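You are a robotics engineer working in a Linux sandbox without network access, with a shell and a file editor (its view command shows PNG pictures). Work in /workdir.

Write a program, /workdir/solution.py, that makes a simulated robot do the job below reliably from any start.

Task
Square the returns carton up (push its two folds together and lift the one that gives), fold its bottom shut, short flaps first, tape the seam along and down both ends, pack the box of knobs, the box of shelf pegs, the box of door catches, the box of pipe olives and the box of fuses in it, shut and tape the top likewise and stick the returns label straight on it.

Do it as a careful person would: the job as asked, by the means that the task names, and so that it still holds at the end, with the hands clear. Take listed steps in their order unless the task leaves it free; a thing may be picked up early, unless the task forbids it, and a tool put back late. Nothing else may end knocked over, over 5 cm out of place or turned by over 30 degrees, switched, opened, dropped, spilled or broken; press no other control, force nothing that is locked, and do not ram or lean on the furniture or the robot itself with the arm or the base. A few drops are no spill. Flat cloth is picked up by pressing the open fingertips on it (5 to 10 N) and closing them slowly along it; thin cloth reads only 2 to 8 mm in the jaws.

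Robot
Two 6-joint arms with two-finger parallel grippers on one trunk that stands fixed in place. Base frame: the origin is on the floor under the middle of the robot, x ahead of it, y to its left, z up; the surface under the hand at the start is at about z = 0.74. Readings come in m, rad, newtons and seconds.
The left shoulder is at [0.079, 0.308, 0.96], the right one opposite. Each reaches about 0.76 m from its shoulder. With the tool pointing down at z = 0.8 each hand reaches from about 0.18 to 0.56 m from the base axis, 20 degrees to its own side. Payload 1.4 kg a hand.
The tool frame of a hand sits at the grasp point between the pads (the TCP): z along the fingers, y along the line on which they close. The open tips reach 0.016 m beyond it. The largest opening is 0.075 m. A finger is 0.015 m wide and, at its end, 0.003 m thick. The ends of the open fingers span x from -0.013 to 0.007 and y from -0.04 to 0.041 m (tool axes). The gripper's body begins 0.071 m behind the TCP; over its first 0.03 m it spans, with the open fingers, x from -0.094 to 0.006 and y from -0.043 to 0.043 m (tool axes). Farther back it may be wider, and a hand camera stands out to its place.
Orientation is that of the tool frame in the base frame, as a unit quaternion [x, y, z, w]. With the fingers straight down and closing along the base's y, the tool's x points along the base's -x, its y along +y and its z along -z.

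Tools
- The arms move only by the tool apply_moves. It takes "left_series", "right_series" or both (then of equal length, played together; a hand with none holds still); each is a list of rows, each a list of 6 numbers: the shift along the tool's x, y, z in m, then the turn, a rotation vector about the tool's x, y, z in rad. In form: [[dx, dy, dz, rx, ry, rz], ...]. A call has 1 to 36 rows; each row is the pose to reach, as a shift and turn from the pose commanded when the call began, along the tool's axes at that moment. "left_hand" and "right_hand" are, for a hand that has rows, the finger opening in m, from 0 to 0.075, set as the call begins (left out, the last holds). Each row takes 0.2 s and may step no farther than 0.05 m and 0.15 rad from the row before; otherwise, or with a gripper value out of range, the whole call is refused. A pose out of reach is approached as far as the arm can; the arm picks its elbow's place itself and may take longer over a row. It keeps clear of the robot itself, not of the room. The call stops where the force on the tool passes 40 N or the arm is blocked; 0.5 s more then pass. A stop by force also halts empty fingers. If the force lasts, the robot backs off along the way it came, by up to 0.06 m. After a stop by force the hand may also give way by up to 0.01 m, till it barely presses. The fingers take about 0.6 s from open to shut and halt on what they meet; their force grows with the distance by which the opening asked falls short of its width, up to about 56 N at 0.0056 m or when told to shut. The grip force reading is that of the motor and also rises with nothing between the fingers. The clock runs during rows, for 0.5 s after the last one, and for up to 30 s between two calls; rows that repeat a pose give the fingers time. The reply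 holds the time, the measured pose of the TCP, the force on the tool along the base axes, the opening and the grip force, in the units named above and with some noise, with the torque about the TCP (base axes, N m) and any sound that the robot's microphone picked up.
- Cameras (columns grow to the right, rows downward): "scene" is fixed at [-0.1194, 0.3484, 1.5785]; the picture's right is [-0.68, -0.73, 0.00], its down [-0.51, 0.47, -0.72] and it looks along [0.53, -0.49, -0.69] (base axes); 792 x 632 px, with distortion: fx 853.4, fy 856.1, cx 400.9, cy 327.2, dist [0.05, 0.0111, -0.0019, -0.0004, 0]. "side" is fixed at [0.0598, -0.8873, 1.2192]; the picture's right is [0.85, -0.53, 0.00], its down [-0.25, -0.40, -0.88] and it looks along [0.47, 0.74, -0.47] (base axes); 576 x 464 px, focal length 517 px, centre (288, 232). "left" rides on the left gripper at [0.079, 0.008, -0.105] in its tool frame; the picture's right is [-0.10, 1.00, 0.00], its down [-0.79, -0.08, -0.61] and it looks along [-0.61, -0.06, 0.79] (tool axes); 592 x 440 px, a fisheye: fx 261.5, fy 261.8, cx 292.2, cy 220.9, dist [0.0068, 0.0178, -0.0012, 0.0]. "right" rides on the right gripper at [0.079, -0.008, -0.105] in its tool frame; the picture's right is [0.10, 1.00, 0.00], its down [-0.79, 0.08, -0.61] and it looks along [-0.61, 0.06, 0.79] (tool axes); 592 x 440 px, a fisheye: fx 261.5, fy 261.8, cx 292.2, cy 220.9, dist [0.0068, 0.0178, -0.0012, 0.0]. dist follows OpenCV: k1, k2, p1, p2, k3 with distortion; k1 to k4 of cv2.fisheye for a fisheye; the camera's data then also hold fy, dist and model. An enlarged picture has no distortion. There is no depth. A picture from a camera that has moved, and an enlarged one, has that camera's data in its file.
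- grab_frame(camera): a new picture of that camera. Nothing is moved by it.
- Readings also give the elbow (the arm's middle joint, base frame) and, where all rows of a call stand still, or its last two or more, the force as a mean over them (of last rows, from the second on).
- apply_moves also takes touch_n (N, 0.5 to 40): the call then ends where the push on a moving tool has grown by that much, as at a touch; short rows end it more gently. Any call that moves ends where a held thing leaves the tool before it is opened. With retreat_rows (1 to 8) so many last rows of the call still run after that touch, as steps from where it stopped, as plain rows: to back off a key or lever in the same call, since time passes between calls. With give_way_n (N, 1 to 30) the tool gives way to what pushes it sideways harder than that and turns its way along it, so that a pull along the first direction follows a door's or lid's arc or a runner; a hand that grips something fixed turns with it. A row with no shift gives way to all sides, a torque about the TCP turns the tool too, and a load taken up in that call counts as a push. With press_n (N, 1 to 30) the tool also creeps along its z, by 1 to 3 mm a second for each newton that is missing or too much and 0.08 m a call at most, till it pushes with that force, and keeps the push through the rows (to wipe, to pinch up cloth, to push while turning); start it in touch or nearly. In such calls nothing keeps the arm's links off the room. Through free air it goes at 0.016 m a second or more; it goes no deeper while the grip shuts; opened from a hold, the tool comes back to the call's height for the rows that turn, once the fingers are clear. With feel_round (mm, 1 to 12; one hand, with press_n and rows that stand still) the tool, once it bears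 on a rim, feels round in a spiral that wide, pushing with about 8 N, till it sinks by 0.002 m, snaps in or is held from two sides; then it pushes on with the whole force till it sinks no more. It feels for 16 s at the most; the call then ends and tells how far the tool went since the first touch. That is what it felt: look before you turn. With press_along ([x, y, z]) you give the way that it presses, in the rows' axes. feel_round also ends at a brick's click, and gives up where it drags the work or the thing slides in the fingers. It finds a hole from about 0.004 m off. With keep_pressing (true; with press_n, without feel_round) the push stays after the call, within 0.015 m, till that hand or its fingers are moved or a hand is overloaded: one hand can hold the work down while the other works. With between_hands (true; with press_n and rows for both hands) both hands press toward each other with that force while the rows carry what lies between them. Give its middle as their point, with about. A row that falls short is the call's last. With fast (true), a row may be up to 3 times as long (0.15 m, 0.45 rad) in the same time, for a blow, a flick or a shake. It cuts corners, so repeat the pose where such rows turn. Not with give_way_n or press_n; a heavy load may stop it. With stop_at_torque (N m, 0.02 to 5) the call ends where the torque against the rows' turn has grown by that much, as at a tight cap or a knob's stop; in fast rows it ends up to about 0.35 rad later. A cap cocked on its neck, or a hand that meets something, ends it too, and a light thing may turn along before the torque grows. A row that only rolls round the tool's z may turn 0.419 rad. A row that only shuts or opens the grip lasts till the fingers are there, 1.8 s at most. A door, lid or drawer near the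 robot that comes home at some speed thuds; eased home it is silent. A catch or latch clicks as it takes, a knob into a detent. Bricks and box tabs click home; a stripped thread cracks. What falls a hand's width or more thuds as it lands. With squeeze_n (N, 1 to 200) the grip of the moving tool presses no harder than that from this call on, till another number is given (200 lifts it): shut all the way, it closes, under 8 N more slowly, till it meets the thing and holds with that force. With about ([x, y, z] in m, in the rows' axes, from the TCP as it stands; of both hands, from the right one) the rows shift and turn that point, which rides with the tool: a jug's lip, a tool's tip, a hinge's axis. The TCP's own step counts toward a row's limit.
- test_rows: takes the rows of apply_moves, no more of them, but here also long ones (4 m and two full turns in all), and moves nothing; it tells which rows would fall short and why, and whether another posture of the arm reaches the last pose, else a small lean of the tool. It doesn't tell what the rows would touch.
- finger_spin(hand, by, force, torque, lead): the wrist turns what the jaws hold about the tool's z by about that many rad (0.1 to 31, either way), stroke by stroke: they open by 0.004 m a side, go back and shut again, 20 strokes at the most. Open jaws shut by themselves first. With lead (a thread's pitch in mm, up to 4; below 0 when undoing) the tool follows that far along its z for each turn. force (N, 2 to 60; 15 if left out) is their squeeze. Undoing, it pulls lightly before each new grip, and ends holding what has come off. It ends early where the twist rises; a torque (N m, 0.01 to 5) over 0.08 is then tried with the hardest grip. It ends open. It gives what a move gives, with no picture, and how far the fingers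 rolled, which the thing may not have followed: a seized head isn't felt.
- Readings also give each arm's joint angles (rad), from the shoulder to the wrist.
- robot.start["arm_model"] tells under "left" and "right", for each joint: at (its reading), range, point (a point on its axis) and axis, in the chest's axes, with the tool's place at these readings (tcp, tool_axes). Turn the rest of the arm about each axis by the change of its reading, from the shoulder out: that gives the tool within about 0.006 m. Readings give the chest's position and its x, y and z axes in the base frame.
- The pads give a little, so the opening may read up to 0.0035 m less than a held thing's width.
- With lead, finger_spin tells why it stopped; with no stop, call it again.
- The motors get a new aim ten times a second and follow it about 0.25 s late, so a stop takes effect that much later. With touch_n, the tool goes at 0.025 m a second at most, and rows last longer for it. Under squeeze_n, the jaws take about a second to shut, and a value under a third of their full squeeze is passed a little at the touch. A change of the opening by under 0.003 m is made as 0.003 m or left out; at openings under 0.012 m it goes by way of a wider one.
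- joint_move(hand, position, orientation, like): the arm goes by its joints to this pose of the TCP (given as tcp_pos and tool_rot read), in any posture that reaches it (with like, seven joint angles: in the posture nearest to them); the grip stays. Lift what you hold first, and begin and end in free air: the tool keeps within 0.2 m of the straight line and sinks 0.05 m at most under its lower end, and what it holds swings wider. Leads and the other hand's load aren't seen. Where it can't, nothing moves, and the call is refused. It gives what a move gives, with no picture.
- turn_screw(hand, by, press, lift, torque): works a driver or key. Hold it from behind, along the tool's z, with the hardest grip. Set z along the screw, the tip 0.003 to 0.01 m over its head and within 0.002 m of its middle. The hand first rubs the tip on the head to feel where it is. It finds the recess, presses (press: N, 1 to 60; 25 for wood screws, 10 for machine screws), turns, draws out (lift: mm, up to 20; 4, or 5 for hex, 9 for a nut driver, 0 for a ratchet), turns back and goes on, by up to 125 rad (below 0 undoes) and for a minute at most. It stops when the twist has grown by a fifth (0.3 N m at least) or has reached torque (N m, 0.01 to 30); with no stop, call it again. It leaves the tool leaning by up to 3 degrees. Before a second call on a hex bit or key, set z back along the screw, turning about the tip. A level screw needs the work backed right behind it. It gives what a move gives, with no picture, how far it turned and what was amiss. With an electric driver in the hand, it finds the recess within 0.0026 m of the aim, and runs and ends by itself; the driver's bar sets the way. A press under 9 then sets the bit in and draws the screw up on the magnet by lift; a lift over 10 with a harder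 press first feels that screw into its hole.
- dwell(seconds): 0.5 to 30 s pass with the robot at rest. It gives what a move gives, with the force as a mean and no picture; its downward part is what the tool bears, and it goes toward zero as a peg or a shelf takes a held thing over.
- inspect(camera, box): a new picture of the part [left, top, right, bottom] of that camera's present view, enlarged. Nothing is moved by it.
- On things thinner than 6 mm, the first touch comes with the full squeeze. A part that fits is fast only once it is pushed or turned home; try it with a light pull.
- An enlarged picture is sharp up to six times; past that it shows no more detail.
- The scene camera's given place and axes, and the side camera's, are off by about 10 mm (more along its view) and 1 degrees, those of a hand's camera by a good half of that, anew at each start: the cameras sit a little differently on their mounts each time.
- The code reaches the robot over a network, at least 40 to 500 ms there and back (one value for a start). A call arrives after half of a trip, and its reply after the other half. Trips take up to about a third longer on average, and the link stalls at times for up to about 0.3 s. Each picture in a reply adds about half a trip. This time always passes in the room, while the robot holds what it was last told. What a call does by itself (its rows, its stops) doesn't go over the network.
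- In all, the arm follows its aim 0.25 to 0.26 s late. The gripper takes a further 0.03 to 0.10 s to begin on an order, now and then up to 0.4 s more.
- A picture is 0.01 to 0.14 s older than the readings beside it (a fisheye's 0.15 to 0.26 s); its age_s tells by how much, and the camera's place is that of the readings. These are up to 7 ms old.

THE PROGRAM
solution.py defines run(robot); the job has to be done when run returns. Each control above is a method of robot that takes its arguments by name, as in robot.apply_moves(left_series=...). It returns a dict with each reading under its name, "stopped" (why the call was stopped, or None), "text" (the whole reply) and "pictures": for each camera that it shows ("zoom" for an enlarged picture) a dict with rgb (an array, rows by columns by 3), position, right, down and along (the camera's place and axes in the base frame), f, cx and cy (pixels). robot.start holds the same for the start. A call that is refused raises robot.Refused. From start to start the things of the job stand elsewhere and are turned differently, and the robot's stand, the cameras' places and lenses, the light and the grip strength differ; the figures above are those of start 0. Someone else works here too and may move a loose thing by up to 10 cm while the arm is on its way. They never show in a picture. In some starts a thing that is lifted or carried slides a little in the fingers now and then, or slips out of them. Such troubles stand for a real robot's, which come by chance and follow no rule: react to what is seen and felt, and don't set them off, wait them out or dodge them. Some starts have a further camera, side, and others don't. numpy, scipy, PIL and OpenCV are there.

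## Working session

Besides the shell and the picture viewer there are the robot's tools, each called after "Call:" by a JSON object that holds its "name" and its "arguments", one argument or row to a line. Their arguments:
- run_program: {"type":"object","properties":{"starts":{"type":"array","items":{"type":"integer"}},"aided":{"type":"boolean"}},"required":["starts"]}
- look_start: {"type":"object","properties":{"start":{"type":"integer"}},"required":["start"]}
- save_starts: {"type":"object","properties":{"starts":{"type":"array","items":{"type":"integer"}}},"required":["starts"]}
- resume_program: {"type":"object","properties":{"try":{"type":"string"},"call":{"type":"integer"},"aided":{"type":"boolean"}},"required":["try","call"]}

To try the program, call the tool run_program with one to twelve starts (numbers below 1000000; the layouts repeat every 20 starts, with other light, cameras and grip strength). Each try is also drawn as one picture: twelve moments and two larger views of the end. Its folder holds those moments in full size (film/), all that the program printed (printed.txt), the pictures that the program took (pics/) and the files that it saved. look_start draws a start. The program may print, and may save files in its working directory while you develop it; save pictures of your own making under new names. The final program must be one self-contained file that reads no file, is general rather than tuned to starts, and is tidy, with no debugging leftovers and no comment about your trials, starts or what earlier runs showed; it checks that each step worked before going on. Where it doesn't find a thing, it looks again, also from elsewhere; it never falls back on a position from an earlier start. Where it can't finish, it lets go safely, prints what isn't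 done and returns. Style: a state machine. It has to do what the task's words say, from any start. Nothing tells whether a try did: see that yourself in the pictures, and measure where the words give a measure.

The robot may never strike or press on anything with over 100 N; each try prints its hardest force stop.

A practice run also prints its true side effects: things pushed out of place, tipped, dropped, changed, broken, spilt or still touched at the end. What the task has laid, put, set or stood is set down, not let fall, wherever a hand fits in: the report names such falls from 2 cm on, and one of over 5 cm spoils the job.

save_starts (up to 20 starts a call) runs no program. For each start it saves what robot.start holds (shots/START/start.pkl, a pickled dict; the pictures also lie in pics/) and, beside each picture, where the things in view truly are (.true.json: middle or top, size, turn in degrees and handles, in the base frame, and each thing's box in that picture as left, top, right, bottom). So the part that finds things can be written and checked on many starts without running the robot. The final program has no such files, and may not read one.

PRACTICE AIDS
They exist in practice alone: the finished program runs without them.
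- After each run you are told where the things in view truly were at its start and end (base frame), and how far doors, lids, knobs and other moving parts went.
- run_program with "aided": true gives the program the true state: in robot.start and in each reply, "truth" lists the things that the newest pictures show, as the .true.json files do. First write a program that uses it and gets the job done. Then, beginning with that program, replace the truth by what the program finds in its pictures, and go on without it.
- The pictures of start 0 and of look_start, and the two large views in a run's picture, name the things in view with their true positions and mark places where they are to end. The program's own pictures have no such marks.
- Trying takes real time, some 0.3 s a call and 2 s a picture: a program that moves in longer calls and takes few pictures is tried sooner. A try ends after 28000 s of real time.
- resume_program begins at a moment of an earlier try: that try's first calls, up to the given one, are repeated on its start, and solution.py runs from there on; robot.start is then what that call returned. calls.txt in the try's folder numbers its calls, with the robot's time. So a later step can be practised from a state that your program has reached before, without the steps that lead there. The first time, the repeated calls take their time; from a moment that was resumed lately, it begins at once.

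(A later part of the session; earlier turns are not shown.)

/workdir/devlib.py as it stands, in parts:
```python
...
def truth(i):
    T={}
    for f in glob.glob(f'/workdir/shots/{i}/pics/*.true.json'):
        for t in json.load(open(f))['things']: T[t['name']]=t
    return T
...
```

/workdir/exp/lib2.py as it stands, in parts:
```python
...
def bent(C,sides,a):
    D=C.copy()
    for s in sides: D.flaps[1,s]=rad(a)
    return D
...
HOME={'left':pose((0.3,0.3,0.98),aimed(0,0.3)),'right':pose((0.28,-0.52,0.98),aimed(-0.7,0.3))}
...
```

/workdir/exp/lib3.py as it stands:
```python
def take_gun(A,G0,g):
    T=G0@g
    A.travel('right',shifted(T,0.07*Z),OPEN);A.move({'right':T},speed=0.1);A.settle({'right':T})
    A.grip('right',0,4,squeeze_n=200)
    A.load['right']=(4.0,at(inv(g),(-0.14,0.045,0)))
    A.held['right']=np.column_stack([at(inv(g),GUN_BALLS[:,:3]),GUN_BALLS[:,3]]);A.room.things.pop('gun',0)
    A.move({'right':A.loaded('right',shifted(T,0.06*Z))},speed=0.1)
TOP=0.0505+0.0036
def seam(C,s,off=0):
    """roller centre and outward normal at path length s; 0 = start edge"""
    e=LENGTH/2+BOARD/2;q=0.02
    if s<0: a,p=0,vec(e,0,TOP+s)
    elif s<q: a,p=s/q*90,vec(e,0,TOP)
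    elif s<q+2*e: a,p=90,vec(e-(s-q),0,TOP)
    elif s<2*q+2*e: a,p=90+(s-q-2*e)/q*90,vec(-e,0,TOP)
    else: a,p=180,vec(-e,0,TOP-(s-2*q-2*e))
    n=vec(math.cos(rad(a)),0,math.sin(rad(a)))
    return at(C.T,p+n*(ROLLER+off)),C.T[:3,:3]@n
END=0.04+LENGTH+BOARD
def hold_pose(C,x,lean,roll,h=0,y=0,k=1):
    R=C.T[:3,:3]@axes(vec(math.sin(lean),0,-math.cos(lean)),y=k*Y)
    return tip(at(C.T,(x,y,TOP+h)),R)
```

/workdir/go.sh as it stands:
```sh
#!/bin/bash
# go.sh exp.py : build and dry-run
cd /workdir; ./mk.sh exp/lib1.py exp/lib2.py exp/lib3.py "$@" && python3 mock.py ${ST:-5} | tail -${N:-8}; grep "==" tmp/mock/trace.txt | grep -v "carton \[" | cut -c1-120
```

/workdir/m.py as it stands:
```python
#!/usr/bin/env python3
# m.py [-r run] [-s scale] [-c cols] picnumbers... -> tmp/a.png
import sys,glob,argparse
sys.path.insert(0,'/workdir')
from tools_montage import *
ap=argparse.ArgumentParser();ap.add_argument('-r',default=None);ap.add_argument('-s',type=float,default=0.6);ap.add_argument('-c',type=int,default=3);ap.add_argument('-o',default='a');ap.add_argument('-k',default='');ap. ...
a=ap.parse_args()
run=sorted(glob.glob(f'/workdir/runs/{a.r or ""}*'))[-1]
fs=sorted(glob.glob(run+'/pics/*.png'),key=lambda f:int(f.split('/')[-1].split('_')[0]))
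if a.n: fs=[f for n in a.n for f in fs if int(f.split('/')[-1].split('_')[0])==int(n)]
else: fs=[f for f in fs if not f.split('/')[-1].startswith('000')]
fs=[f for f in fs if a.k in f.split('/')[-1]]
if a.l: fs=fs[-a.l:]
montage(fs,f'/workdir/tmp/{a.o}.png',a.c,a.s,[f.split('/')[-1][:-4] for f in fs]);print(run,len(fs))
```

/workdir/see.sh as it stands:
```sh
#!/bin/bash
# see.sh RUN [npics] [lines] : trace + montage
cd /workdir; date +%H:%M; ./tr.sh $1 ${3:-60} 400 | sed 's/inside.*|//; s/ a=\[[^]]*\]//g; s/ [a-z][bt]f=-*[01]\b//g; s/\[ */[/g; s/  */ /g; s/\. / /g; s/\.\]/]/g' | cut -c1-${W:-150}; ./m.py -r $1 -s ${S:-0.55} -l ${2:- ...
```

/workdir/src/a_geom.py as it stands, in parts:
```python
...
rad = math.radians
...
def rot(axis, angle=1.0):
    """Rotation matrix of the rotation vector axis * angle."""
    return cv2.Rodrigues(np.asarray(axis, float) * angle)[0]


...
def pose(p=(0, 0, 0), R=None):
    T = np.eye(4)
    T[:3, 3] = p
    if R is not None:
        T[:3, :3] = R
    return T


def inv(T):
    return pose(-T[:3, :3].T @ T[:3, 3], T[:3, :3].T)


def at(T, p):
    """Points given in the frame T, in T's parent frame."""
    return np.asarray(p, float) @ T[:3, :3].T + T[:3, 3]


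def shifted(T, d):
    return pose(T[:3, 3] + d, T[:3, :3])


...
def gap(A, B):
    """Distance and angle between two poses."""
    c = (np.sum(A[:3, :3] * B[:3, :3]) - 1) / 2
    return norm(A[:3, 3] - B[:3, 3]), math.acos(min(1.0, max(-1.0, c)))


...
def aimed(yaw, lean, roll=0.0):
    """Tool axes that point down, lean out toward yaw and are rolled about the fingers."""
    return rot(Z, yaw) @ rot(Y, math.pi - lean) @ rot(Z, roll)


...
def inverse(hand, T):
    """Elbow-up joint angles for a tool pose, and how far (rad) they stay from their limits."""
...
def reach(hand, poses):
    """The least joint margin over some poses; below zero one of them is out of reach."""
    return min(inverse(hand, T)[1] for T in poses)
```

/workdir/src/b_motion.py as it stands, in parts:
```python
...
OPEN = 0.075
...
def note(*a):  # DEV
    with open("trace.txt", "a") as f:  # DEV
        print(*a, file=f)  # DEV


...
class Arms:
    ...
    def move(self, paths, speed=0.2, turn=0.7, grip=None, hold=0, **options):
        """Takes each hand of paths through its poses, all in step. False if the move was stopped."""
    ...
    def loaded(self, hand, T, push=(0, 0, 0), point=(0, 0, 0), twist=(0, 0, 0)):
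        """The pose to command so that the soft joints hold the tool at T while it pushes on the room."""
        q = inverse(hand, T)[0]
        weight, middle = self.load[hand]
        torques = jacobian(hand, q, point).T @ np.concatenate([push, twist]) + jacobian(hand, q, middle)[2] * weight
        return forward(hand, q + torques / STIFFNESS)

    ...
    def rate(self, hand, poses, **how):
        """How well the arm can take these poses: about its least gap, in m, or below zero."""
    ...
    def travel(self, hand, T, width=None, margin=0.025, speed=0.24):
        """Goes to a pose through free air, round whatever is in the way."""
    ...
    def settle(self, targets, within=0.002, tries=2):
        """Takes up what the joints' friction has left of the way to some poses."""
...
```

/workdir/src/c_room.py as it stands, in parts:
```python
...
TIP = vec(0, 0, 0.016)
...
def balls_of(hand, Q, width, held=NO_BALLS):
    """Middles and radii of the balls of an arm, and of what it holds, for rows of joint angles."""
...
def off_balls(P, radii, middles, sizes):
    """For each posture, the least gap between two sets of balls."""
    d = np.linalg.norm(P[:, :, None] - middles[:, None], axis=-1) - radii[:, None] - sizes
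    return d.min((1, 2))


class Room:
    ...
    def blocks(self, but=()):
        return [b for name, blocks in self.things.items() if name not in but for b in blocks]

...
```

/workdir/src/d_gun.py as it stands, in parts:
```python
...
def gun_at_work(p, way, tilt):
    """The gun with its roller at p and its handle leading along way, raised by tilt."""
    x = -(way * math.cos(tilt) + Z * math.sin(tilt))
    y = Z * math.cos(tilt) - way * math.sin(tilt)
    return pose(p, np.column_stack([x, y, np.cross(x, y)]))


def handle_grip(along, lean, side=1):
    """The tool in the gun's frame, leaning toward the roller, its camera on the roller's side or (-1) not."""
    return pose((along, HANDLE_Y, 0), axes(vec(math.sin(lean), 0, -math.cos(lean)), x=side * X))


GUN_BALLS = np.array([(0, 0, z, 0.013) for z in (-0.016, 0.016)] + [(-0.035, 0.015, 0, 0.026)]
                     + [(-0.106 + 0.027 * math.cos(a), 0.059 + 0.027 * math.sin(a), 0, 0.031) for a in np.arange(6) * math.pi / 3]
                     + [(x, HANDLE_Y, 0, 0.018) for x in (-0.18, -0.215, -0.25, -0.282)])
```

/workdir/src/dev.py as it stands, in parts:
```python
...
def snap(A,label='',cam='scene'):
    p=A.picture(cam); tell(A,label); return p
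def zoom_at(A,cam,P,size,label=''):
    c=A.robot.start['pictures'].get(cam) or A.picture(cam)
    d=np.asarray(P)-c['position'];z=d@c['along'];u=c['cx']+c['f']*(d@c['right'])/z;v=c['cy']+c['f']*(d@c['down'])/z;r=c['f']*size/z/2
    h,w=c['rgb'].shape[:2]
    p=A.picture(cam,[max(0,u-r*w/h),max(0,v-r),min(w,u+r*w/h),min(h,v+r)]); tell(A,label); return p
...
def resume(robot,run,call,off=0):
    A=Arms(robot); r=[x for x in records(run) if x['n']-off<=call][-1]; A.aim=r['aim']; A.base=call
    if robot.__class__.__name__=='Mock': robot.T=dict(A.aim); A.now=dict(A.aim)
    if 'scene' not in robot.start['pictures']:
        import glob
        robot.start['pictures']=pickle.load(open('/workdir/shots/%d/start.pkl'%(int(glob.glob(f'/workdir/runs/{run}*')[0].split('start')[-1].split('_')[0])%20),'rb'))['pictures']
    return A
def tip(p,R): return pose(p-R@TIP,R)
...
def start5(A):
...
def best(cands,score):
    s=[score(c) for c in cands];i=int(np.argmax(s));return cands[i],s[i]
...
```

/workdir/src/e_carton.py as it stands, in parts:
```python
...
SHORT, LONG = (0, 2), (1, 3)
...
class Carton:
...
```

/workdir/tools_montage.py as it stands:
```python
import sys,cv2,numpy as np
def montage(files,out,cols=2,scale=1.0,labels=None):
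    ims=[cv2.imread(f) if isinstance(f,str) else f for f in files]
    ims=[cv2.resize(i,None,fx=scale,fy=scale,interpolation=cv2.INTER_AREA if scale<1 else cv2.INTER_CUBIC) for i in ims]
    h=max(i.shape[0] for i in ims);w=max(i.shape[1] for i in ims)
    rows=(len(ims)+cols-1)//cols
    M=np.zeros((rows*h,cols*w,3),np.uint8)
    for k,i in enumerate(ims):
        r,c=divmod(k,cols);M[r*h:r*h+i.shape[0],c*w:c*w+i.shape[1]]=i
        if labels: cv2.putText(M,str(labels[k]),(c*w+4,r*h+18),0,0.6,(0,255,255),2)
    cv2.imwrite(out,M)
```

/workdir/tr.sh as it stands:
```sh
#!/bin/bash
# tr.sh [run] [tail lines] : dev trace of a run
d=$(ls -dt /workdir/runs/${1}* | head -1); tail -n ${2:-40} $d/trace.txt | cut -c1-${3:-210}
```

```bash
cd /workdir; cat > exp/e22.py <<'EOF'
def run(robot):
    A=resume(robot,'029',124); G0=start5(A)
    C=Carton(pose((0.401,-0.185,0.876),rot(Z,rad(-52))),rad(88));C=bent(bent(C,SHORT,90),LONG,52)
    A.room.things['carton']=C.blocks()
    A.travel('left',HOME['left'])
    g=shifted(handle_grip(-0.19,rad(18)),-0.002*Z);RP=inv(g)[:3,3];d=-C.T[:3,0]
    take_gun(A,G0,g);snap(A,'gun','right');note(A.truth.get('red tape gun'))
    x0=-0.01
    c,s=best([(rad(l),k) for l in range(10,26,5) for k in(1,-1)],lambda c:min(A.rate('left',[hold_pose(C,x0,c[0],0,h,k=c[1])],width=OPEN,gripping=('carton',),other=None) for h in(0,0.07)))
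    note('== hold',c,s)
    def L(h=0,F=0): return A.loaded('left',hold_pose(C,x0,c[0],0,h,k=c[1]),-F*Z,TIP)
    A.travel('left',L(0.07),OPEN)
    A.move({'left':[L(0.045,2),L(0.02,10),L(0,18)]},speed=0.05);snap(A,'held','side')
    C=bent(C,LONG,90);A.room.things['carton']=C.blocks()
    def G(s,t,F=0,off=0):
        p,n=seam(C,s,off);return A.loaded('right',gun_at_work(p,d,rad(t))@g,-F*n,RP)
    for s,t in((-0.055,120),(-0.055,110),(-0.055,100),(0,100),(0.02,95),(0.05,90)):
        T=gun_at_work(seam(C,s)[0],d,rad(t))@g
        note('==',s,t,round(inverse('right',T)[1],2),round(A.rate('right',[T],touching=('carton',)),3))
    def show(l,s):
        zoom_at(A,'side',seam(C,s)[0],0.25,l);note('roller',(at(inv(C.T)@A.now['right'],RP)*1000).round(),A.truth.get('red tape gun')); 
    T=gun_at_work(seam(C,-0.06,0.03)[0],d,rad(110))@g
    A.travel('right',T);A.settle({'right':T});show('before',-0.03)
    A.move({'right':G(-0.06,110,5)},speed=0.05,hold=4);show('pressed',-0.03)
    A.move({'right':G(-0.02,110,5)},speed=0.04);show('up',-0.03)
    A.move({'right':G(0.0,110,4)},speed=0.04);show('up',-0.03)
    A.move({'right':[G(0.01,105,5),G(0.02,100,6),G(0.05,95,6)]},speed=0.04);show('over',0);snap(A,'along','scene')
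EOF
./go.sh exp/e22.py
```

```text
!!!!!! REACH call 2 {'right': (0.03, 14, array([-0.96,  0.73,  1.49,  0.78, -0.28,  2.03]))}
!!!!!! REACH call 3 {'right': (0.03, 3, array([-0.96,  0.87,  1.56,  0.58, -0.28,  2.03]))}
!!!!!! REACH call 4 {'right': (0.03, 3, array([-0.96,  0.87,  1.56,  0.58, -0.28,  2.03]))}
!!!!!! REACH call 5 {'right': (0.03, 4, array([-0.96,  0.73,  1.49,  0.72, -0.34,  2.03]))}
!!!!!! REACH call 7 {'left': (-0.06, 10, array([-0.96,  1.04,  0.24,  1.42, -0.02, -0.05]))}
!!!!!! REACH call 8 {'left': (-0.05, 2, array([-0.96,  1.09,  0.25,  1.4 , -0.02, -0.05]))}
sim time 37.4 calls 22
== hold (0.4363323129985824, 1) -2.0029921273859266
== -0.055 120 0.35 0.035
== -0.055 110 0.43 0.043
== -0.055 100 0.52 0.052
== 0 100 0.52 0.052
== 0.02 95 0.59 0.059
== 0.05 90 0.7 0.061
```

```bash
cd /workdir; sed -i 's/rad(18))/rad(22))/; s/range(10,26,5)/range(10,41,5)/; s/x0=-0.01/x0=-0.03/' exp/e22.py;  ./go.sh exp/e22.py
```

```text
sim time 38.4 calls 22
== hold (0.6108652381980153, 1) 0.017572232599817616
== -0.055 120 0.37 0.037
== -0.055 110 0.46 0.046
== -0.055 100 0.56 0.056
== 0 100 0.56 0.056
== 0.02 95 0.63 0.063
== 0.05 90 0.74 0.074
```

Call:
{"name": "resume_program", "arguments": {
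  "try": "029_start5",
  "call": 124,
  "aided": true
}}

```text
start 5: the program ran to its end; ended at 297 s after 30 calls; force stops 0; side effects: rt carton back bottom is still touched; rt carton front bottom is still touched; rt gun is still touched; picture: runs/032_start5/film.png
truly, at the start (base frame, m): returns carton middle [0.425, -0.195, 0.742], turned -90.0 degrees; box of knobs middle [0.269, 0.078, 0.758], turned -95.0 degrees; returns carton inside top [0.38, -0.195, 0.828], turned -90.0 degrees; box of shelf pegs middle [0.381, 0.075, 0.755], turned -163.0 degrees; box of door catches middle [0.388, 0.18, 0.757], turned 10.0 degrees; box of pipe olives middle [0.635, -0.014, 0.756], turned 130.0 degrees; box of fuses middle [0.55, -0.007, 0.754], turned 2.0 degrees; returns label middle [0.53, 0.105, 0.815], turned -90.0 degrees; returns carton left bottom flap middle [0.335, -0.16, 0.749], turned to 0.0 degrees (shut 90.0, open 0.0); returns carton front bottom flap middle [0.331, -0.195, 0.742], turned to 0.0 degrees (shut 90.0, open 0.0); returns carton left wall middle [0.425, -0.16, 0.749], turned to 2.0 degrees (shut 90.0, open 0.0); returns carton back bottom flap middle [0.331, -0.365, 0.752], turned to 0.0 degrees (shut 90.0, open 0.0); returns carton right bottom flap middle [0.335, -0.4, 0.745], turned to -0.0 degrees (shut 90.0, open 0.0); returns carton back wall middle [0.425, -0.365, 0.752], turned to 178.0 degrees (shut 90.0, open 0.0); returns carton left top flap middle [0.515, -0.16, 0.749], turned to 0.0 degrees (shut 90.0, open 0.0); returns carton front top flap middle [0.519, -0.195, 0.742], turned to 0.0 degrees (shut 90.0, open 0.0)
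truly, at the end (base frame, m): returns carton middle [0.332, -0.239, 0.876], turned -52.0 degrees; box of knobs middle [0.269, 0.078, 0.758], turned -95.0 degrees; returns carton inside top [0.401, -0.185, 0.921], turned -52.0 degrees; box of shelf pegs middle [0.381, 0.075, 0.755], turned -163.0 degrees; box of door catches middle [0.388, 0.18, 0.757], turned 10.0 degrees; box of pipe olives middle [0.635, -0.014, 0.756], turned 130.0 degrees; returns label middle [0.53, 0.105, 0.815], turned -90.0 degrees; returns carton left bottom flap middle [0.353, -0.126, 0.923], turned to 90.0 degrees (shut 90.0, open 0.0); returns carton back bottom flap middle [0.439, -0.163, 0.932], turned to 83.5 degrees (shut 90.0, open 0.0); red tape gun middle [0.51, -0.343, 1.058], turned -157.0 degrees; returns carton front bottom flap middle [0.366, -0.212, 0.927], turned to 90.3 degrees (shut 90.0, open 0.0); returns carton left wall middle [0.328, -0.091, 0.876], turned to 88.0 degrees (shut 90.0, open 0.0); returns carton back wall middle [0.473, -0.137, 0.876], turned to 91.9 degrees (shut 90.0, open 0.0); returns carton right bottom flap middle [0.452, -0.249, 0.916], turned to 100.0 degrees (shut 90.0, open 0.0); returns carton left top flap middle [0.328, -0.091, 0.787], turned to 0.0 degrees (shut 90.0, open 0.0); returns carton right wall middle [0.477, -0.284, 0.876], turned to 88.1 degrees (shut 90.0, open 0.0)
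truly, parts that move: returns carton left bottom flap turns from 90 (shut) to 0 (open) degrees: 0 at the start, 0 to 90 on the way, 90 at the end; returns carton front bottom flap turns from 90 (shut) to 0 (open) degrees: 0 at the start, 0 to 90.3 on the way, 90.3 at the end; returns carton left wall turns from 90 (shut) to 0 (open) degrees: 2 at the start, 2 to 88 on the way, 88 at the end; returns carton back bottom flap turns from 90 (shut) to 0 (open) degrees: 0 at the start, 0 to 83.5 on the way, 83.5 at the end; returns carton right bottom flap turns from 90 (shut) to 0 (open) degrees: -0 at the start, -0 to 100 on the way, 100 at the end; returns carton back wall turns from 90 (shut) to 0 (open) degrees: 178 at the start, 91.9 to 178 on the way, 91.9 at the end; returns carton left top flap turns from 90 (shut) to 0 (open) degrees: 0 at the start, 0 to 0 on the way, 0 at the end; returns carton front top flap turns from 90 (shut) to 0 (open) degrees: 0 at the start, 0 to 1.5 on the way, 1.5 at the end
```

```bash
cd /workdir; W=200 ./see.sh 032 7 44 | grep -v "== -*0\."; ./m.py -r 032 -k zoom -s 0.8 -c 3 
```

```text
13:01
 [125] t=251.6 l p=[0.306 0.298 0.982] e=[6 -3 2] F=[1 -0 2] w=0.0
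 [126] t=255.7 r p=[0.405 -0.639 0.84 ] e=[1 2 4] F=[1 -0 1] w=74.9
 [127] t=257.3 r p=[0.407 -0.643 0.774] e=[2 -2 7] F=[-1 2 0] w=74.9
 [128] t=258.6 r p=[0.405 -0.642 0.769] e=[3 -4 9] F=[-0 1 2] w=74.9
 [129] t=259.7 r p=[0.405 -0.642 0.769] e=[3 -5 11] F=[-0 1 3] w=74.9
 [130] t=262.1 r p=[0.407 -0.649 0.771] e=[6 -12 13] F=[-0 1 3] w=21.8
 [131] t=263.8 r p=[0.402 -0.64 0.818] e=[-15 7 -31] F=[-1 2 -6] w=21.8
== gun [132] carton [0.333, -0.238, 0.876] yaw -52.0 tilt 90 rw=88 rbf=100 lw=88 fbf=52
{'name': 'red tape gun', 'centre': [0.44, -0.598, 0.814], 'size': [0.307, 0.125, 0.058], 'yaw': 12.0, 'tilt': 3, 'foot_top_z': [0.779, 0.849], 'handles': [[0.352, -0.634, 0.815]]}
== hold (0.6108652381980153, 1) 0.017572232599817616
 [133] t=267.4 l p=[0.381 -0.15 1.018] e=[4 4 4] F=[-3 4 -2] w=74.9
 [134] t=272.1 l p=[0.375 -0.147 0.946] e=[42 -55 99] F=[-1 2 19] w=74.5
== held [135] carton [0.332, -0.238, 0.876] yaw -52.0 tilt 90 lbf=90 bbf=83 fbf=90 lw=88 bw=92 rbf=100 rw=88
== 0 100 0.56 0.056
 [136] t=277.6 r p=[0.501 -0.508 1.123] e=[3 -12 -33] F=[2 -2 -3] w=21.8
 [137] t=281.0 r p=[0.563 -0.389 1.049] e=[-1 -4 -11] F=[2 -3 -3] w=21.8
 [138] t=282.4 r p=[0.562 -0.389 1.035] e=[-2 -4 -13] F=[0 -1 -3] w=21.8
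 [139] t=283.6 r p=[0.561 -0.389 1.034] e=[-3 -4 -16] F=[-2 1 -5] w=21.8
== before [141] carton [0.332, -0.239, 0.876] yaw -52.0 tilt 90 lbf=90 bbf=83 fbf=90 lw=88 bw=92 rbf=100 rw=88
roller [161 -2 -8] {'name': 'red tape gun', 'centre': [0.563, -0.394, 0.987], 'size': [0.307, 0.125, 0.058], 'yaw': 133.0, 'tilt': 89, 'foot_top_z': [0.82, 1.153], 'handles': [[0.577, -0.408, 1.08]]}
 [142] t=287.6 r p=[0.544 -0.369 1.032] e=[25 -39 -21] F=[5 -7 -3] w=21.8
== pressed [144] carton [0.332, -0.239, 0.876] yaw -52.0 tilt 90 lbf=90 bbf=83 fbf=90 lw=88 bw=92 rbf=100 rw=88
roller [131 -2 -7] {'name': 'red tape gun', 'centre': [0.547, -0.376, 0.985], 'size': [0.307, 0.125, 0.058], 'yaw': 131.0, 'tilt': 89, 'foot_top_z': [0.819, 1.151], 'handles': [[0.561, -0.391, 1.078]]
 [145] t=290.3 r p=[0.543 -0.368 1.071] e=[24 -38 -24] F=[2 -4 -6] w=21.8 | heard: rip
== up [147] carton [0.332, -0.239, 0.876] yaw -52.0 tilt 90 lbf=90 bbf=83 fbf=90 lw=88 bw=92 rbf=100 rw=88
roller [130 -3 31] {'name': 'red tape gun', 'centre': [0.546, -0.376, 1.024], 'size': [0.307, 0.125, 0.058], 'yaw': 131.0, 'tilt': 89, 'foot_top_z': [0.858, 1.19], 'handles': [[0.559, -0.39, 1.117]]}
 [148] t=292.3 r p=[0.54 -0.366 1.093] e=[17 -30 -22] F=[-0 -1 -6] w=21.8
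== up [150] carton [0.332, -0.239, 0.876] yaw -52.0 tilt 90 lbf=90 bbf=83 fbf=90 lw=88 bw=92 rbf=100 rw=88
roller [127 -4 53] {'name': 'red tape gun', 'centre': [0.542, -0.374, 1.046], 'size': [0.307, 0.125, 0.058], 'yaw': 132.0, 'tilt': 89, 'foot_top_z': [0.879, 1.212], 'handles': [[0.556, -0.388, 1.139]]
 [151] t=296.0 r p=[0.504 -0.322 1.105] e=[12 -22 -17] F=[3 -4 -2] w=21.8
== over [153] carton [0.332, -0.239, 0.876] yaw -52.0 tilt 90 lbf=90 bbf=84 fbf=90 lw=88 bw=92 rbf=100 rw=88
roller [136 -14 39] {'name': 'red tape gun', 'centre': [0.51, -0.343, 1.058], 'size': [0.307, 0.125, 0.058], 'yaw': -157.0, 'tilt': 84, 'foot_top_z': [0.901, 1.215], 'handles': [[0.509, -0.325, 1.151]
== along [154] carton [0.332, -0.239, 0.876] yaw -52.0 tilt 90 lbf=90 bbf=84 fbf=90 lw=88 bw=92 rbf=100 rw=88
/workdir/runs/032_start5 5
```

View /workdir/tmp/a.png

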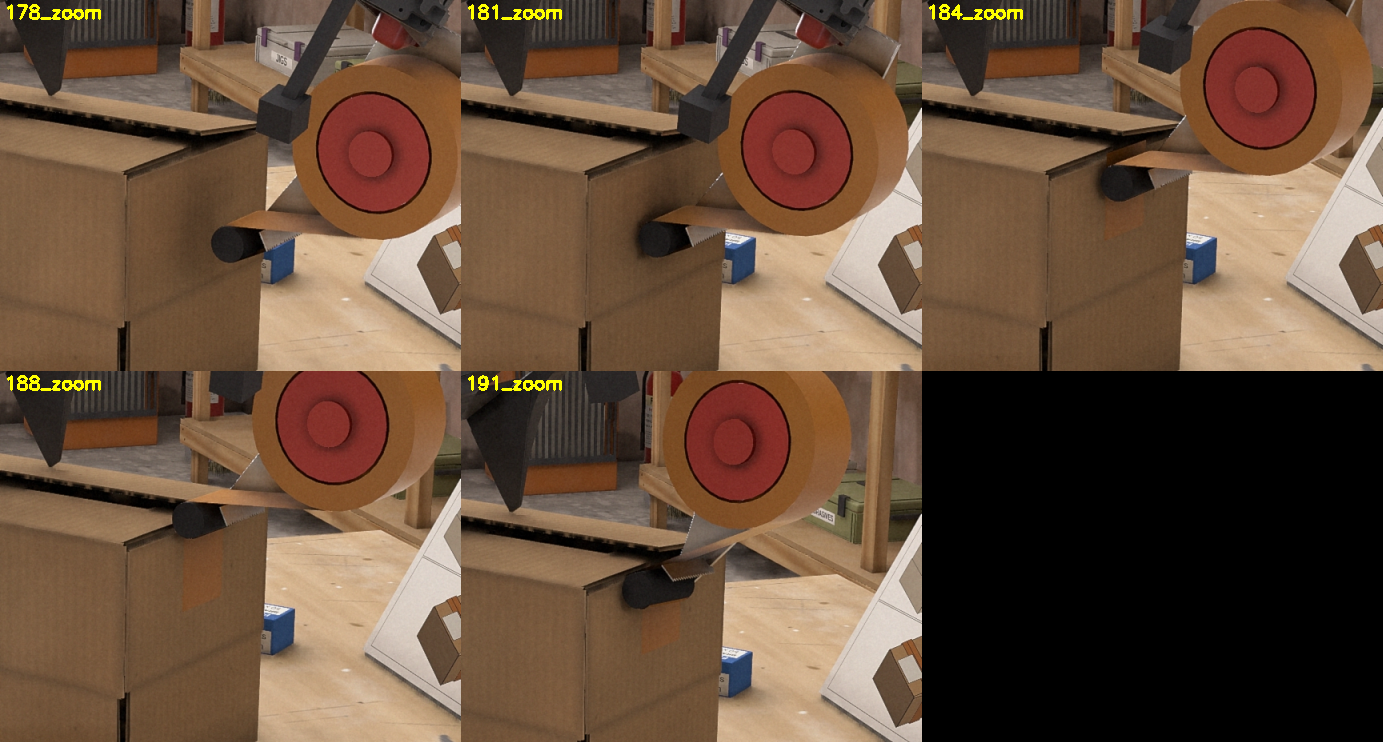

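```bash
cd /workdir
cat >> exp/lib3.py <<'EOF'
def gun_in_hand(A,g):
    A.load['right']=(4.0,at(inv(g),(-0.14,0.045,0)))
    A.held['right']=np.column_stack([at(inv(g),GUN_BALLS[:,:3]),GUN_BALLS[:,3]]);A.room.things.pop('gun',0)
def plan_hold(A,C,others,F=14,xs=(-0.06,-0.03,0,0.03,0.06),y=0.07):
    O=balls_of('right',np.array([inverse('right',T)[0] for T in others]),0.02,A.held['right'])
    def sc(c):
        T=tip(at(C.T,(c[0],y,TOP)),aimed(*c[1:]));U=shifted(T,0.04*Z)
        if reach('left',[T,U])<0.08: return -1
        Ld=A.loaded('left',T,-F*Z,TIP)
        if reach('left',[Ld])<0.03 or gap(Ld,T)[0]>0.095: return -1
        P=balls_of('left',inverse('left',T)[0],0)
        return min(0.03,A.rate('left',[T],touching=('carton',),other=None,width=0),off_balls(np.repeat(P[0],len(others),0),P[1],O[0],O[1]).min() if 0 else min(off_balls(P[0],P[1],o[None],O[1])[0] for o in O[0]))-0.05*gap(Ld,T)[0]+0.05*c[0]
    c,s=best([(x,rad(a),rad(l),rad(r)) for x in xs for a in range(-160,1,20) for l in range(10,51,10) for r in range(-180,180,30)],sc)
    note('== side hold',c[0],np.degrees(c[1:]).round(),s)
    return tip(at(C.T,(c[0],y,TOP)),aimed(*c[1:]))
EOF
cat > exp/e23.py <<'EOF'
def run(robot):
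    A=resume(robot,'032',145); G0=start5(A)
    C=Carton(pose((0.401,-0.185,0.876),rot(Z,rad(-52))),rad(88));C=bent(bent(C,SHORT,90),LONG,90)
    A.room.things['carton']=C.blocks()
    g=shifted(handle_grip(-0.19,rad(22)),-0.002*Z);RP=inv(g)[:3,3];d=-C.T[:3,0];gun_in_hand(A,g)
    def L(h=0,F=0): return A.loaded('left',hold_pose(C,-0.03,rad(35),0,h),-F*Z,TIP)
    def N(s,t,off=0): return gun_at_work(seam(C,s,off)[0],d,rad(t))@g
    def G(s,t,F=0,off=0): return A.loaded('right',N(s,t,off),-F*seam(C,s)[1],RP)
    def show(l,s,cam='side'):
        zoom_at(A,cam,seam(C,s)[0],0.3,l);note('roller',(at(inv(C.T)@A.now['right'],RP)*1000).round())
    H=plan_hold(A,C,[N(s,t) for s,t in((0.05,90),(0.1,70),(0.15,55),(0.2,45),(END-0.02,35),(END+0.055,30),(END+0.055,70))])
    A.move({'left':L(0,15)},grip={'left':0.03},hold=3);show('narrow',0)
    A.move({'right':[G(-0.005,110,4),shifted(G(0,108,1),0.025*Z),G(0.035,100,0,0.02),G(0.04,100,9)]},speed=0.04);show('over',0)
    A.move({'right':G(0.06,90,10)},speed=0.04)
    A.move({'left':[L(0,0),L(0.05)]},speed=0.1);show('left off',0.02)
    A.travel('left',shifted(H,0.035*Z),0,margin=0.012);A.move({'left':[H,A.loaded('left',H,-14*Z,TIP)]},speed=0.08);show('side hold',0.1)
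    A.move({'right':[G(0.1,70,9),G(0.15,55,8)]},speed=0.05);show('mid',0.1)
    A.move({'right':[G(0.2,45,6),G(END-0.03,35,6)]},speed=0.05);show('end',0.2,'scene')
    A.move({'right':[G(END-0.01,33,2,0.005),G(END,30,0,0.015),G(END+0.015,30,0,0.01),G(END+0.015,30,4),G(END+0.06,30,4)]},speed=0.04);show('down',END,'scene')
EOF
./go.sh exp/e23.py
```

```text
sim time 29.500000000000004 calls 16
== side hold -0.06 [-100.   50.  -60.] 0.022868431805911794
```

Call:
{"name": "resume_program", "arguments": {
  "try": "032_start5",
  "call": 145,
  "aided": true
}}

```text
start 5: the program ran to its end; ended at 324 s after 16 calls; force stops 0; side effects: rt carton back bottom is still touched; rt gun is still touched; picture: runs/033_start5/film.png
truly, at the start (base frame, m): returns carton middle [0.425, -0.195, 0.742], turned -90.0 degrees; box of knobs middle [0.269, 0.078, 0.758], turned -95.0 degrees; returns carton inside top [0.38, -0.195, 0.828], turned -90.0 degrees; box of shelf pegs middle [0.381, 0.075, 0.755], turned -163.0 degrees; box of door catches middle [0.388, 0.18, 0.757], turned 10.0 degrees; box of pipe olives middle [0.635, -0.014, 0.756], turned 130.0 degrees; box of fuses middle [0.55, -0.007, 0.754], turned 2.0 degrees; returns label middle [0.53, 0.105, 0.815], turned -90.0 degrees; returns carton left bottom flap middle [0.335, -0.16, 0.749], turned to 0.0 degrees (shut 90.0, open 0.0); returns carton front bottom flap middle [0.331, -0.195, 0.742], turned to 0.0 degrees (shut 90.0, open 0.0); returns carton left wall middle [0.425, -0.16, 0.749], turned to 2.0 degrees (shut 90.0, open 0.0); returns carton back bottom flap middle [0.331, -0.365, 0.752], turned to 0.0 degrees (shut 90.0, open 0.0); returns carton right bottom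 flap middle [0.335, -0.4, 0.745], turned to -0.0 degrees (shut 90.0, open 0.0); returns carton back wall middle [0.425, -0.365, 0.752], turned to 178.0 degrees (shut 90.0, open 0.0); returns carton left top flap middle [0.515, -0.16, 0.749], turned to 0.0 degrees (shut 90.0, open 0.0); returns carton front top flap middle [0.519, -0.195, 0.742], turned to 0.0 degrees (shut 90.0, open 0.0)
truly, at the end (base frame, m): returns carton middle [0.345, -0.244, 0.876], turned -52.0 degrees; box of knobs middle [0.269, 0.078, 0.758], turned -95.0 degrees; box of shelf pegs middle [0.381, 0.075, 0.755], turned -163.0 degrees; box of door catches middle [0.388, 0.18, 0.757], turned 10.0 degrees; box of pipe olives middle [0.635, -0.014, 0.756], turned 130.0 degrees; box of fuses middle [0.55, -0.007, 0.754], turned 2.0 degrees; returns label middle [0.53, 0.105, 0.815], turned -90.0 degrees; red tape gun middle [0.26, -0.011, 1.021], turned -55.0 degrees; returns carton left bottom flap middle [0.364, -0.125, 0.923], turned to 90.0 degrees (shut 90.0, open 0.0); returns carton back bottom flap middle [0.444, -0.159, 0.927], turned to 90.3 degrees (shut 90.0, open 0.0); returns carton back wall middle [0.478, -0.132, 0.876], turned to 87.8 degrees (shut 90.0, open 0.0); returns carton left wall middle [0.336, -0.092, 0.876], turned to 92.2 degrees (shut 90.0, open 0.0); returns carton front bottom flap middle [0.372, -0.223, 0.954], turned to 52.0 degrees (shut 90.0, open 0.0); returns carton right bottom flap middle [0.459, -0.252, 0.916], turned to 100.0 degrees (shut 90.0, open 0.0); returns carton back top flap middle [0.475, -0.134, 0.783], turned to 4.0 degrees (shut 90.0, open 0.0); returns carton left top flap middle [0.336, -0.092, 0.786], turned to 0.0 degrees (shut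 90.0, open 0.0)
truly, parts that move: returns carton left bottom flap turns from 90 (shut) to 0 (open) degrees: 0 at the start, 0 to 90.1 on the way, 90 at the end; returns carton front bottom flap turns from 90 (shut) to 0 (open) degrees: 0 at the start, 0 to 90.3 on the way, 52 at the end; returns carton left wall turns from 90 (shut) to 0 (open) degrees: 2 at the start, 2 to 92.2 on the way, 92.2 at the end; returns carton back bottom flap turns from 90 (shut) to 0 (open) degrees: 0 at the start, 0 to 90.3 on the way, 90.3 at the end; returns carton right bottom flap turns from 90 (shut) to 0 (open) degrees: -0 at the start, -0 to 100 on the way, 100 at the end; returns carton back wall turns from 90 (shut) to 0 (open) degrees: 178 at the start, 87.8 to 178 on the way, 87.8 at the end; returns carton left top flap turns from 90 (shut) to 0 (open) degrees: 0 at the start, 0 to 0 on the way, 0 at the end; returns carton front top flap turns from 90 (shut) to 0 (open) degrees: 0 at the start, -3.2 to 1 on the way, -3.2 at the end
```

```bash
cd /workdir; W=200 ./see.sh 033 7 44 | grep -v "== -*0\."; ./m.py -r 033 -k zoom -s 0.6 -c 4 
```

```text
13:08
== side hold -0.06 [-100 50 -60] 0.022868431805911794
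 [146] t=292.6 l p=[0.368 -0.153 0.946] e=[27 -49 86] F=[-1 1 17] w=31.2
== narrow [147] carton [0.338, -0.234, 0.876] yaw -52.0 tilt 90 lbf=90 fbf=90 bbf=90 lw=88 bw=92 rbf=100 rw=88
roller [130 -3 31]
 [148] t=298.4 r p=[0.507 -0.323 1.115] e=[-3 3 11] F=[1 -2 6] w=21.8
== over [149] carton [0.338, -0.234, 0.876] yaw -52.0 tilt 90 lbf=90 fbf=90 bbf=90 lw=88 bw=92 rbf=100 rw=88
roller [107 -7 58]
 [150] t=301.1 r p=[0.477 -0.281 1.126] e=[8 -0 26] F=[2 -1 6] w=21.8
 [151] t=303.7 l p=[0.375 -0.154 0.998] e=[-2 -0 4] F=[-2 1 -1] w=30.8
== left off [152] carton [0.338, -0.234, 0.876] yaw -52.0 tilt 90 lbf=90 fbf=90 bbf=88 lw=88 rbf=100 bw=92 rw=88
roller [89 -4 61]
 [153] t=306.0 l p=[0.423 -0.084 0.983] e=[1 -2 8] F=[2 -2 1] w=0.0
 [154] t=308.6 l p=[0.422 -0.085 0.943] e=[9 -34 79] F=[-0 -0 15] w=0.0
== side hold [155] carton [0.337, -0.235, 0.876] yaw -52.0 tilt 90 lbf=90 bbf=90 bw=92 lw=88 fbf=90 rbf=100 btf=4
roller [88 -5 60]
 [156] t=314.1 r p=[0.348 -0.116 1.112] e=[9 -3 25] F=[2 -0 3] w=21.8 | heard: snap
== mid [157] carton [0.337, -0.235, 0.876] yaw -52.0 tilt 90 lbf=90 bbf=90 bw=92 lw=88 fbf=90 rbf=100 btf=4
roller [-7 -6 61]
 [158] t=318.6 r p=[0.25 0.01 1.069] e=[2 -10 -6] F=[-0 -2 -0] w=21.8
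== end [159] carton [0.337, -0.235, 0.876] yaw -52.0 tilt 90 lbf=90 bbf=90 bw=92 lw=88 fbf=90 rbf=100 btf=4
roller [-115 -3 53]
 [160] t=323.2 r p=[0.232 0.026 1.019] e=[-7 13 13] F=[-4 5 4] w=21.8
== down [161] carton [0.345, -0.244, 0.876] yaw -52.0 tilt 90 lbf=90 bbf=90 bw=88 lw=92 fbf=52 rbf=100 btf=4 rw=92
roller [-107 -13 42]
/workdir/runs/033_start5 7
```

View /workdir/tmp/a.png

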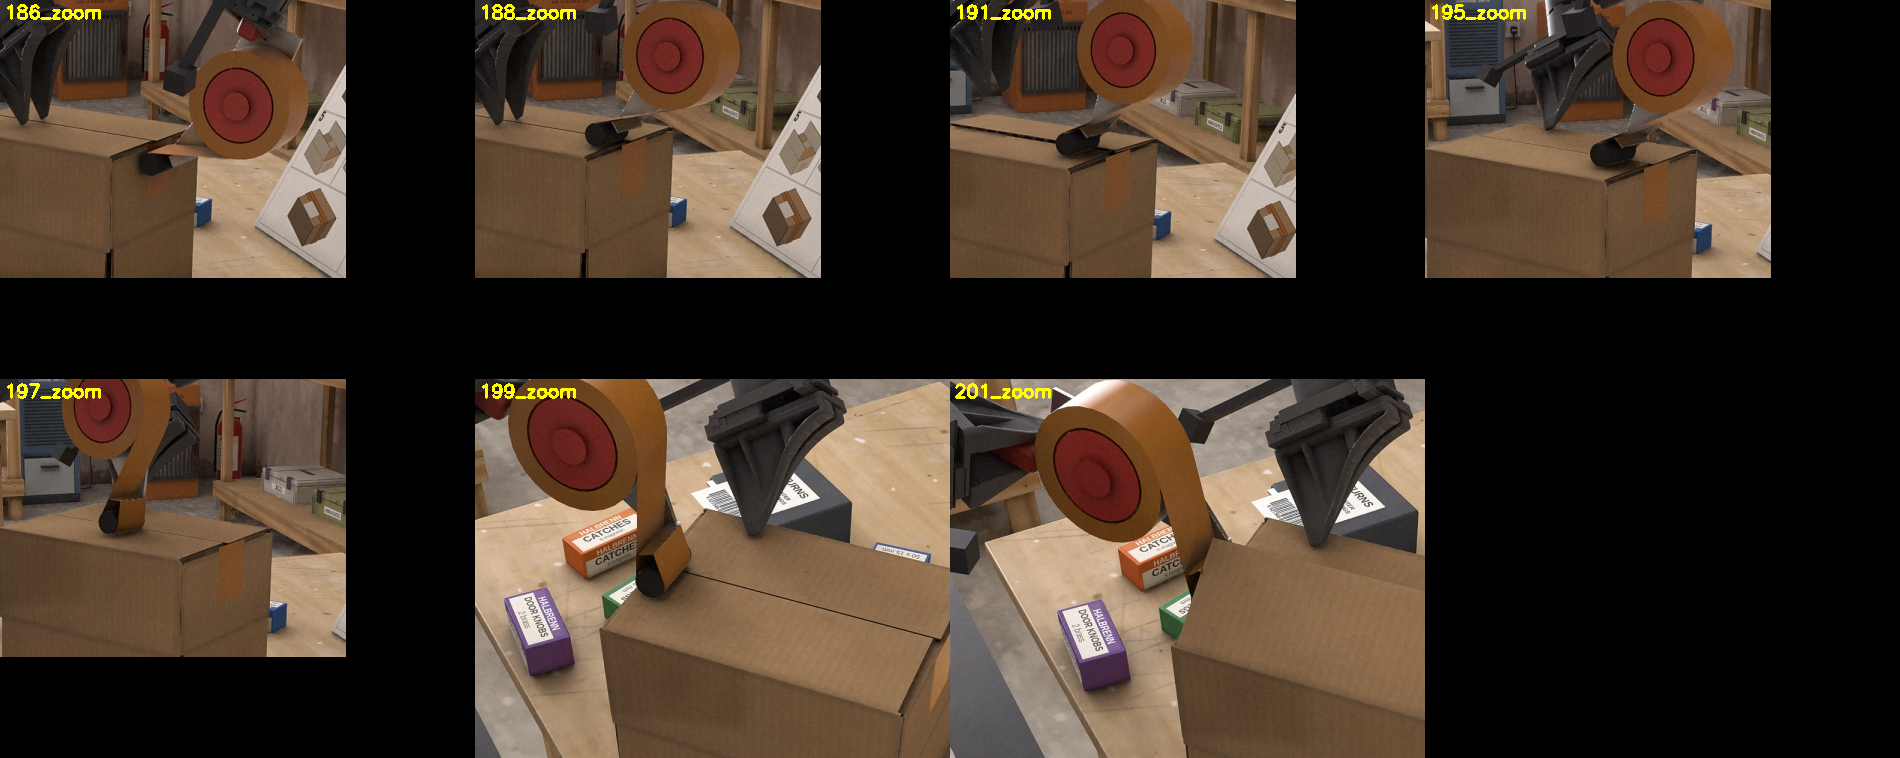

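```bash
cd /workdir; python3 - <<'EOF'
from PIL import Image
r='runs/033_start5/pics/'
ims=[Image.open(r+f'{n}_zoom.png').convert('RGB') for n in (188,191,195,197)]
print(ims[0].size)
boxes=[(150,130,400,330),(150,130,400,330),(240,150,490,350),(130,170,480,450)]
o=Image.new('RGB',(1250,1000))
for i,(im,b) in enumerate(zip(ims,boxes)): o.paste(im.crop(b).resize((625,500),Image.LANCZOS),((i%2)*625,(i//2)*500))
o.save('tmp/a.png')
import pickle
with open('runs/033_start5/log.pkl','rb') as f:
    while True:
        try: x=pickle.load(f)
        except EOFError: break
        if x['n']==156: print(x['reply']['text'][-700:])
EOF
```

```text
(576, 464)
-1.5, 14.2]
left_ft_torque: [-0.07, 0.04, 0.02]
left_gripper_width: 0.0
left_gripper_force: 0.1
left_joint angles: [0.588, 0.841, 0.0, 0.983, 0.853, 0.785, 0.066]
left_elbow: [0.24, 0.1801, 1.1359]
right_tcp_pos: [0.348, -0.1165, 1.1125]
right_tool_rot: [-0.415, 0.701, -0.063, 0.577]
right_force: [2.2, -0.2, 3.0]
right_ft_torque: [-0.38, -0.29, 0.04]
right_gripper_width: 0.0218
right_gripper_force: 50.8
right_joint angles: [0.796, -0.525, 0.0, 2.187, 0.265, 1.92, -0.518]
right_elbow: [-0.0189, -0.38, 1.188]
right joints allow a turn about the tool's z of: [2.618, -1.571]
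chest position: [-0.0002, 0.0001, 0.96]
chest axes: [[1.0, 0.0, 0.0002], [0.0, 1.0, 0.0], [-0.0002, 0.0, 1.0]]
heard: snap
```

View /workdir/tmp/a.png

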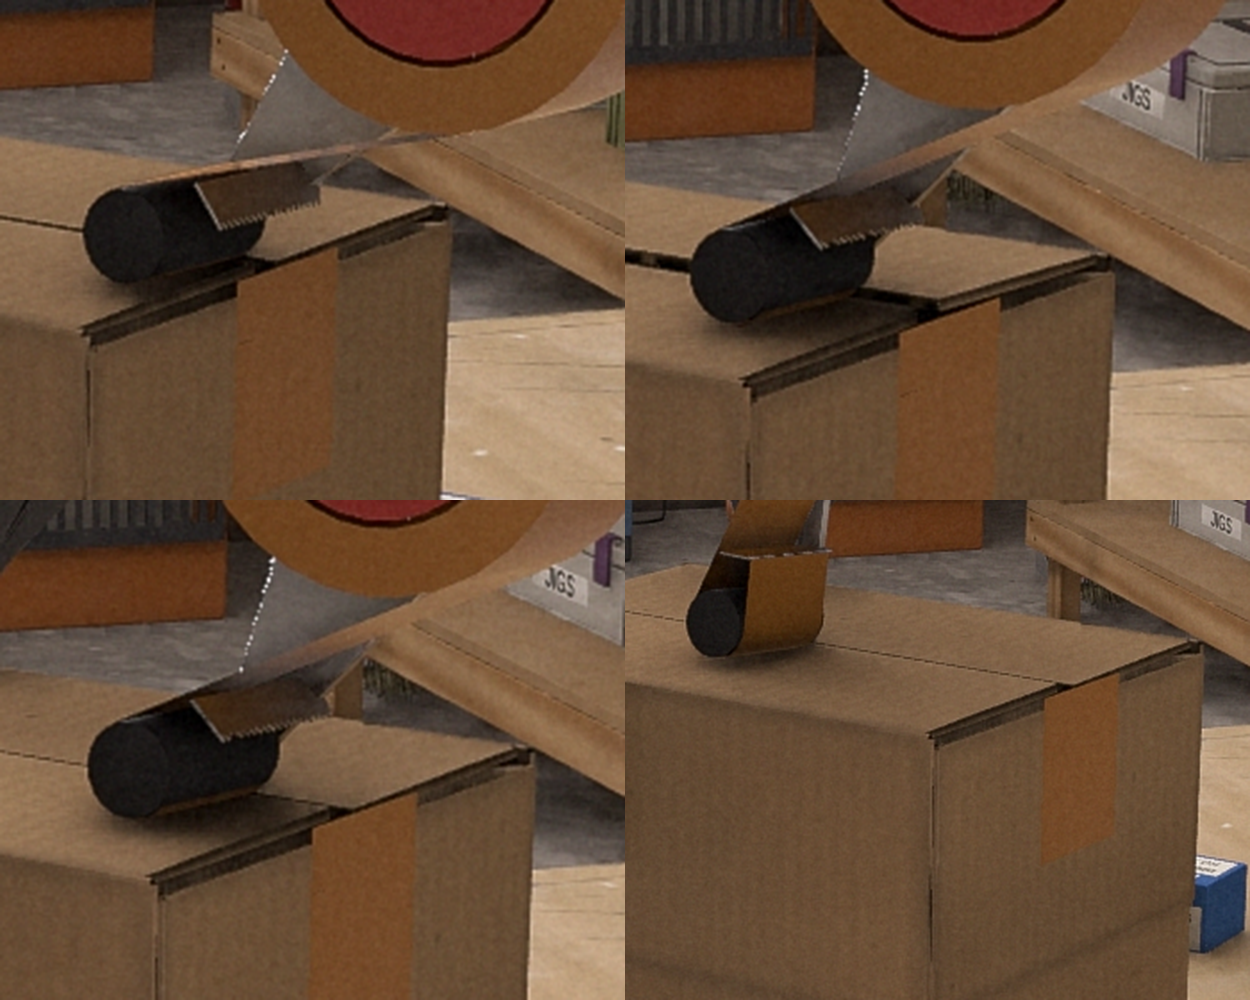

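```bash
cd /workdir
cat > exp/e24.py <<'EOF'
def run(robot):
    A=resume(robot,'032',145); G0=start5(A)
    C=Carton(pose((0.406,-0.181,0.876),rot(Z,rad(-52))),rad(88));C=bent(bent(C,SHORT,90),LONG,90)
    A.room.things['carton']=C.blocks()
    g=shifted(handle_grip(-0.19,rad(22)),-0.002*Z);RP=inv(g)[:3,3];d=-C.T[:3,0];gun_in_hand(A,g)
    def L(h=0,F=0): return A.loaded('left',hold_pose(C,-0.03,rad(35),0,h),-F*Z,TIP)
    def P(x,z,t,Fx=0,Fz=0): return A.loaded('right',gun_at_work(at(C.T,(x,0,z)),d,rad(t))@g,d*Fx-Z*Fz,RP)
    def where(): note('roller',(at(inv(C.T)@A.now['right'],RP)*1000).round())
    def show(l,x,cam='side'):
        zoom_at(A,cam,at(C.T,(x,0,0.05)),0.16,l);where()
    A.move({'left':L(0,15)},grip={'left':0.03},hold=3)
    for z in (0.04,0.046,0.052,0.058):
        A.move({'right':P(0.128,z,100,3.5)},speed=0.03);where()
    show('edge',0.12)
    A.move({'right':P(0.116,0.06,95,1,5)},speed=0.03);show('on',0.12)
    A.move({'right':P(0.105,0.06,85,0,7)},speed=0.03);show('on',0.11)
    A.move({'right':P(0.08,0.06,80,0,7)},speed=0.03);show('on',0.1)
EOF
./go.sh exp/e24.py
```

```text
sim time 12.2 calls 12
```

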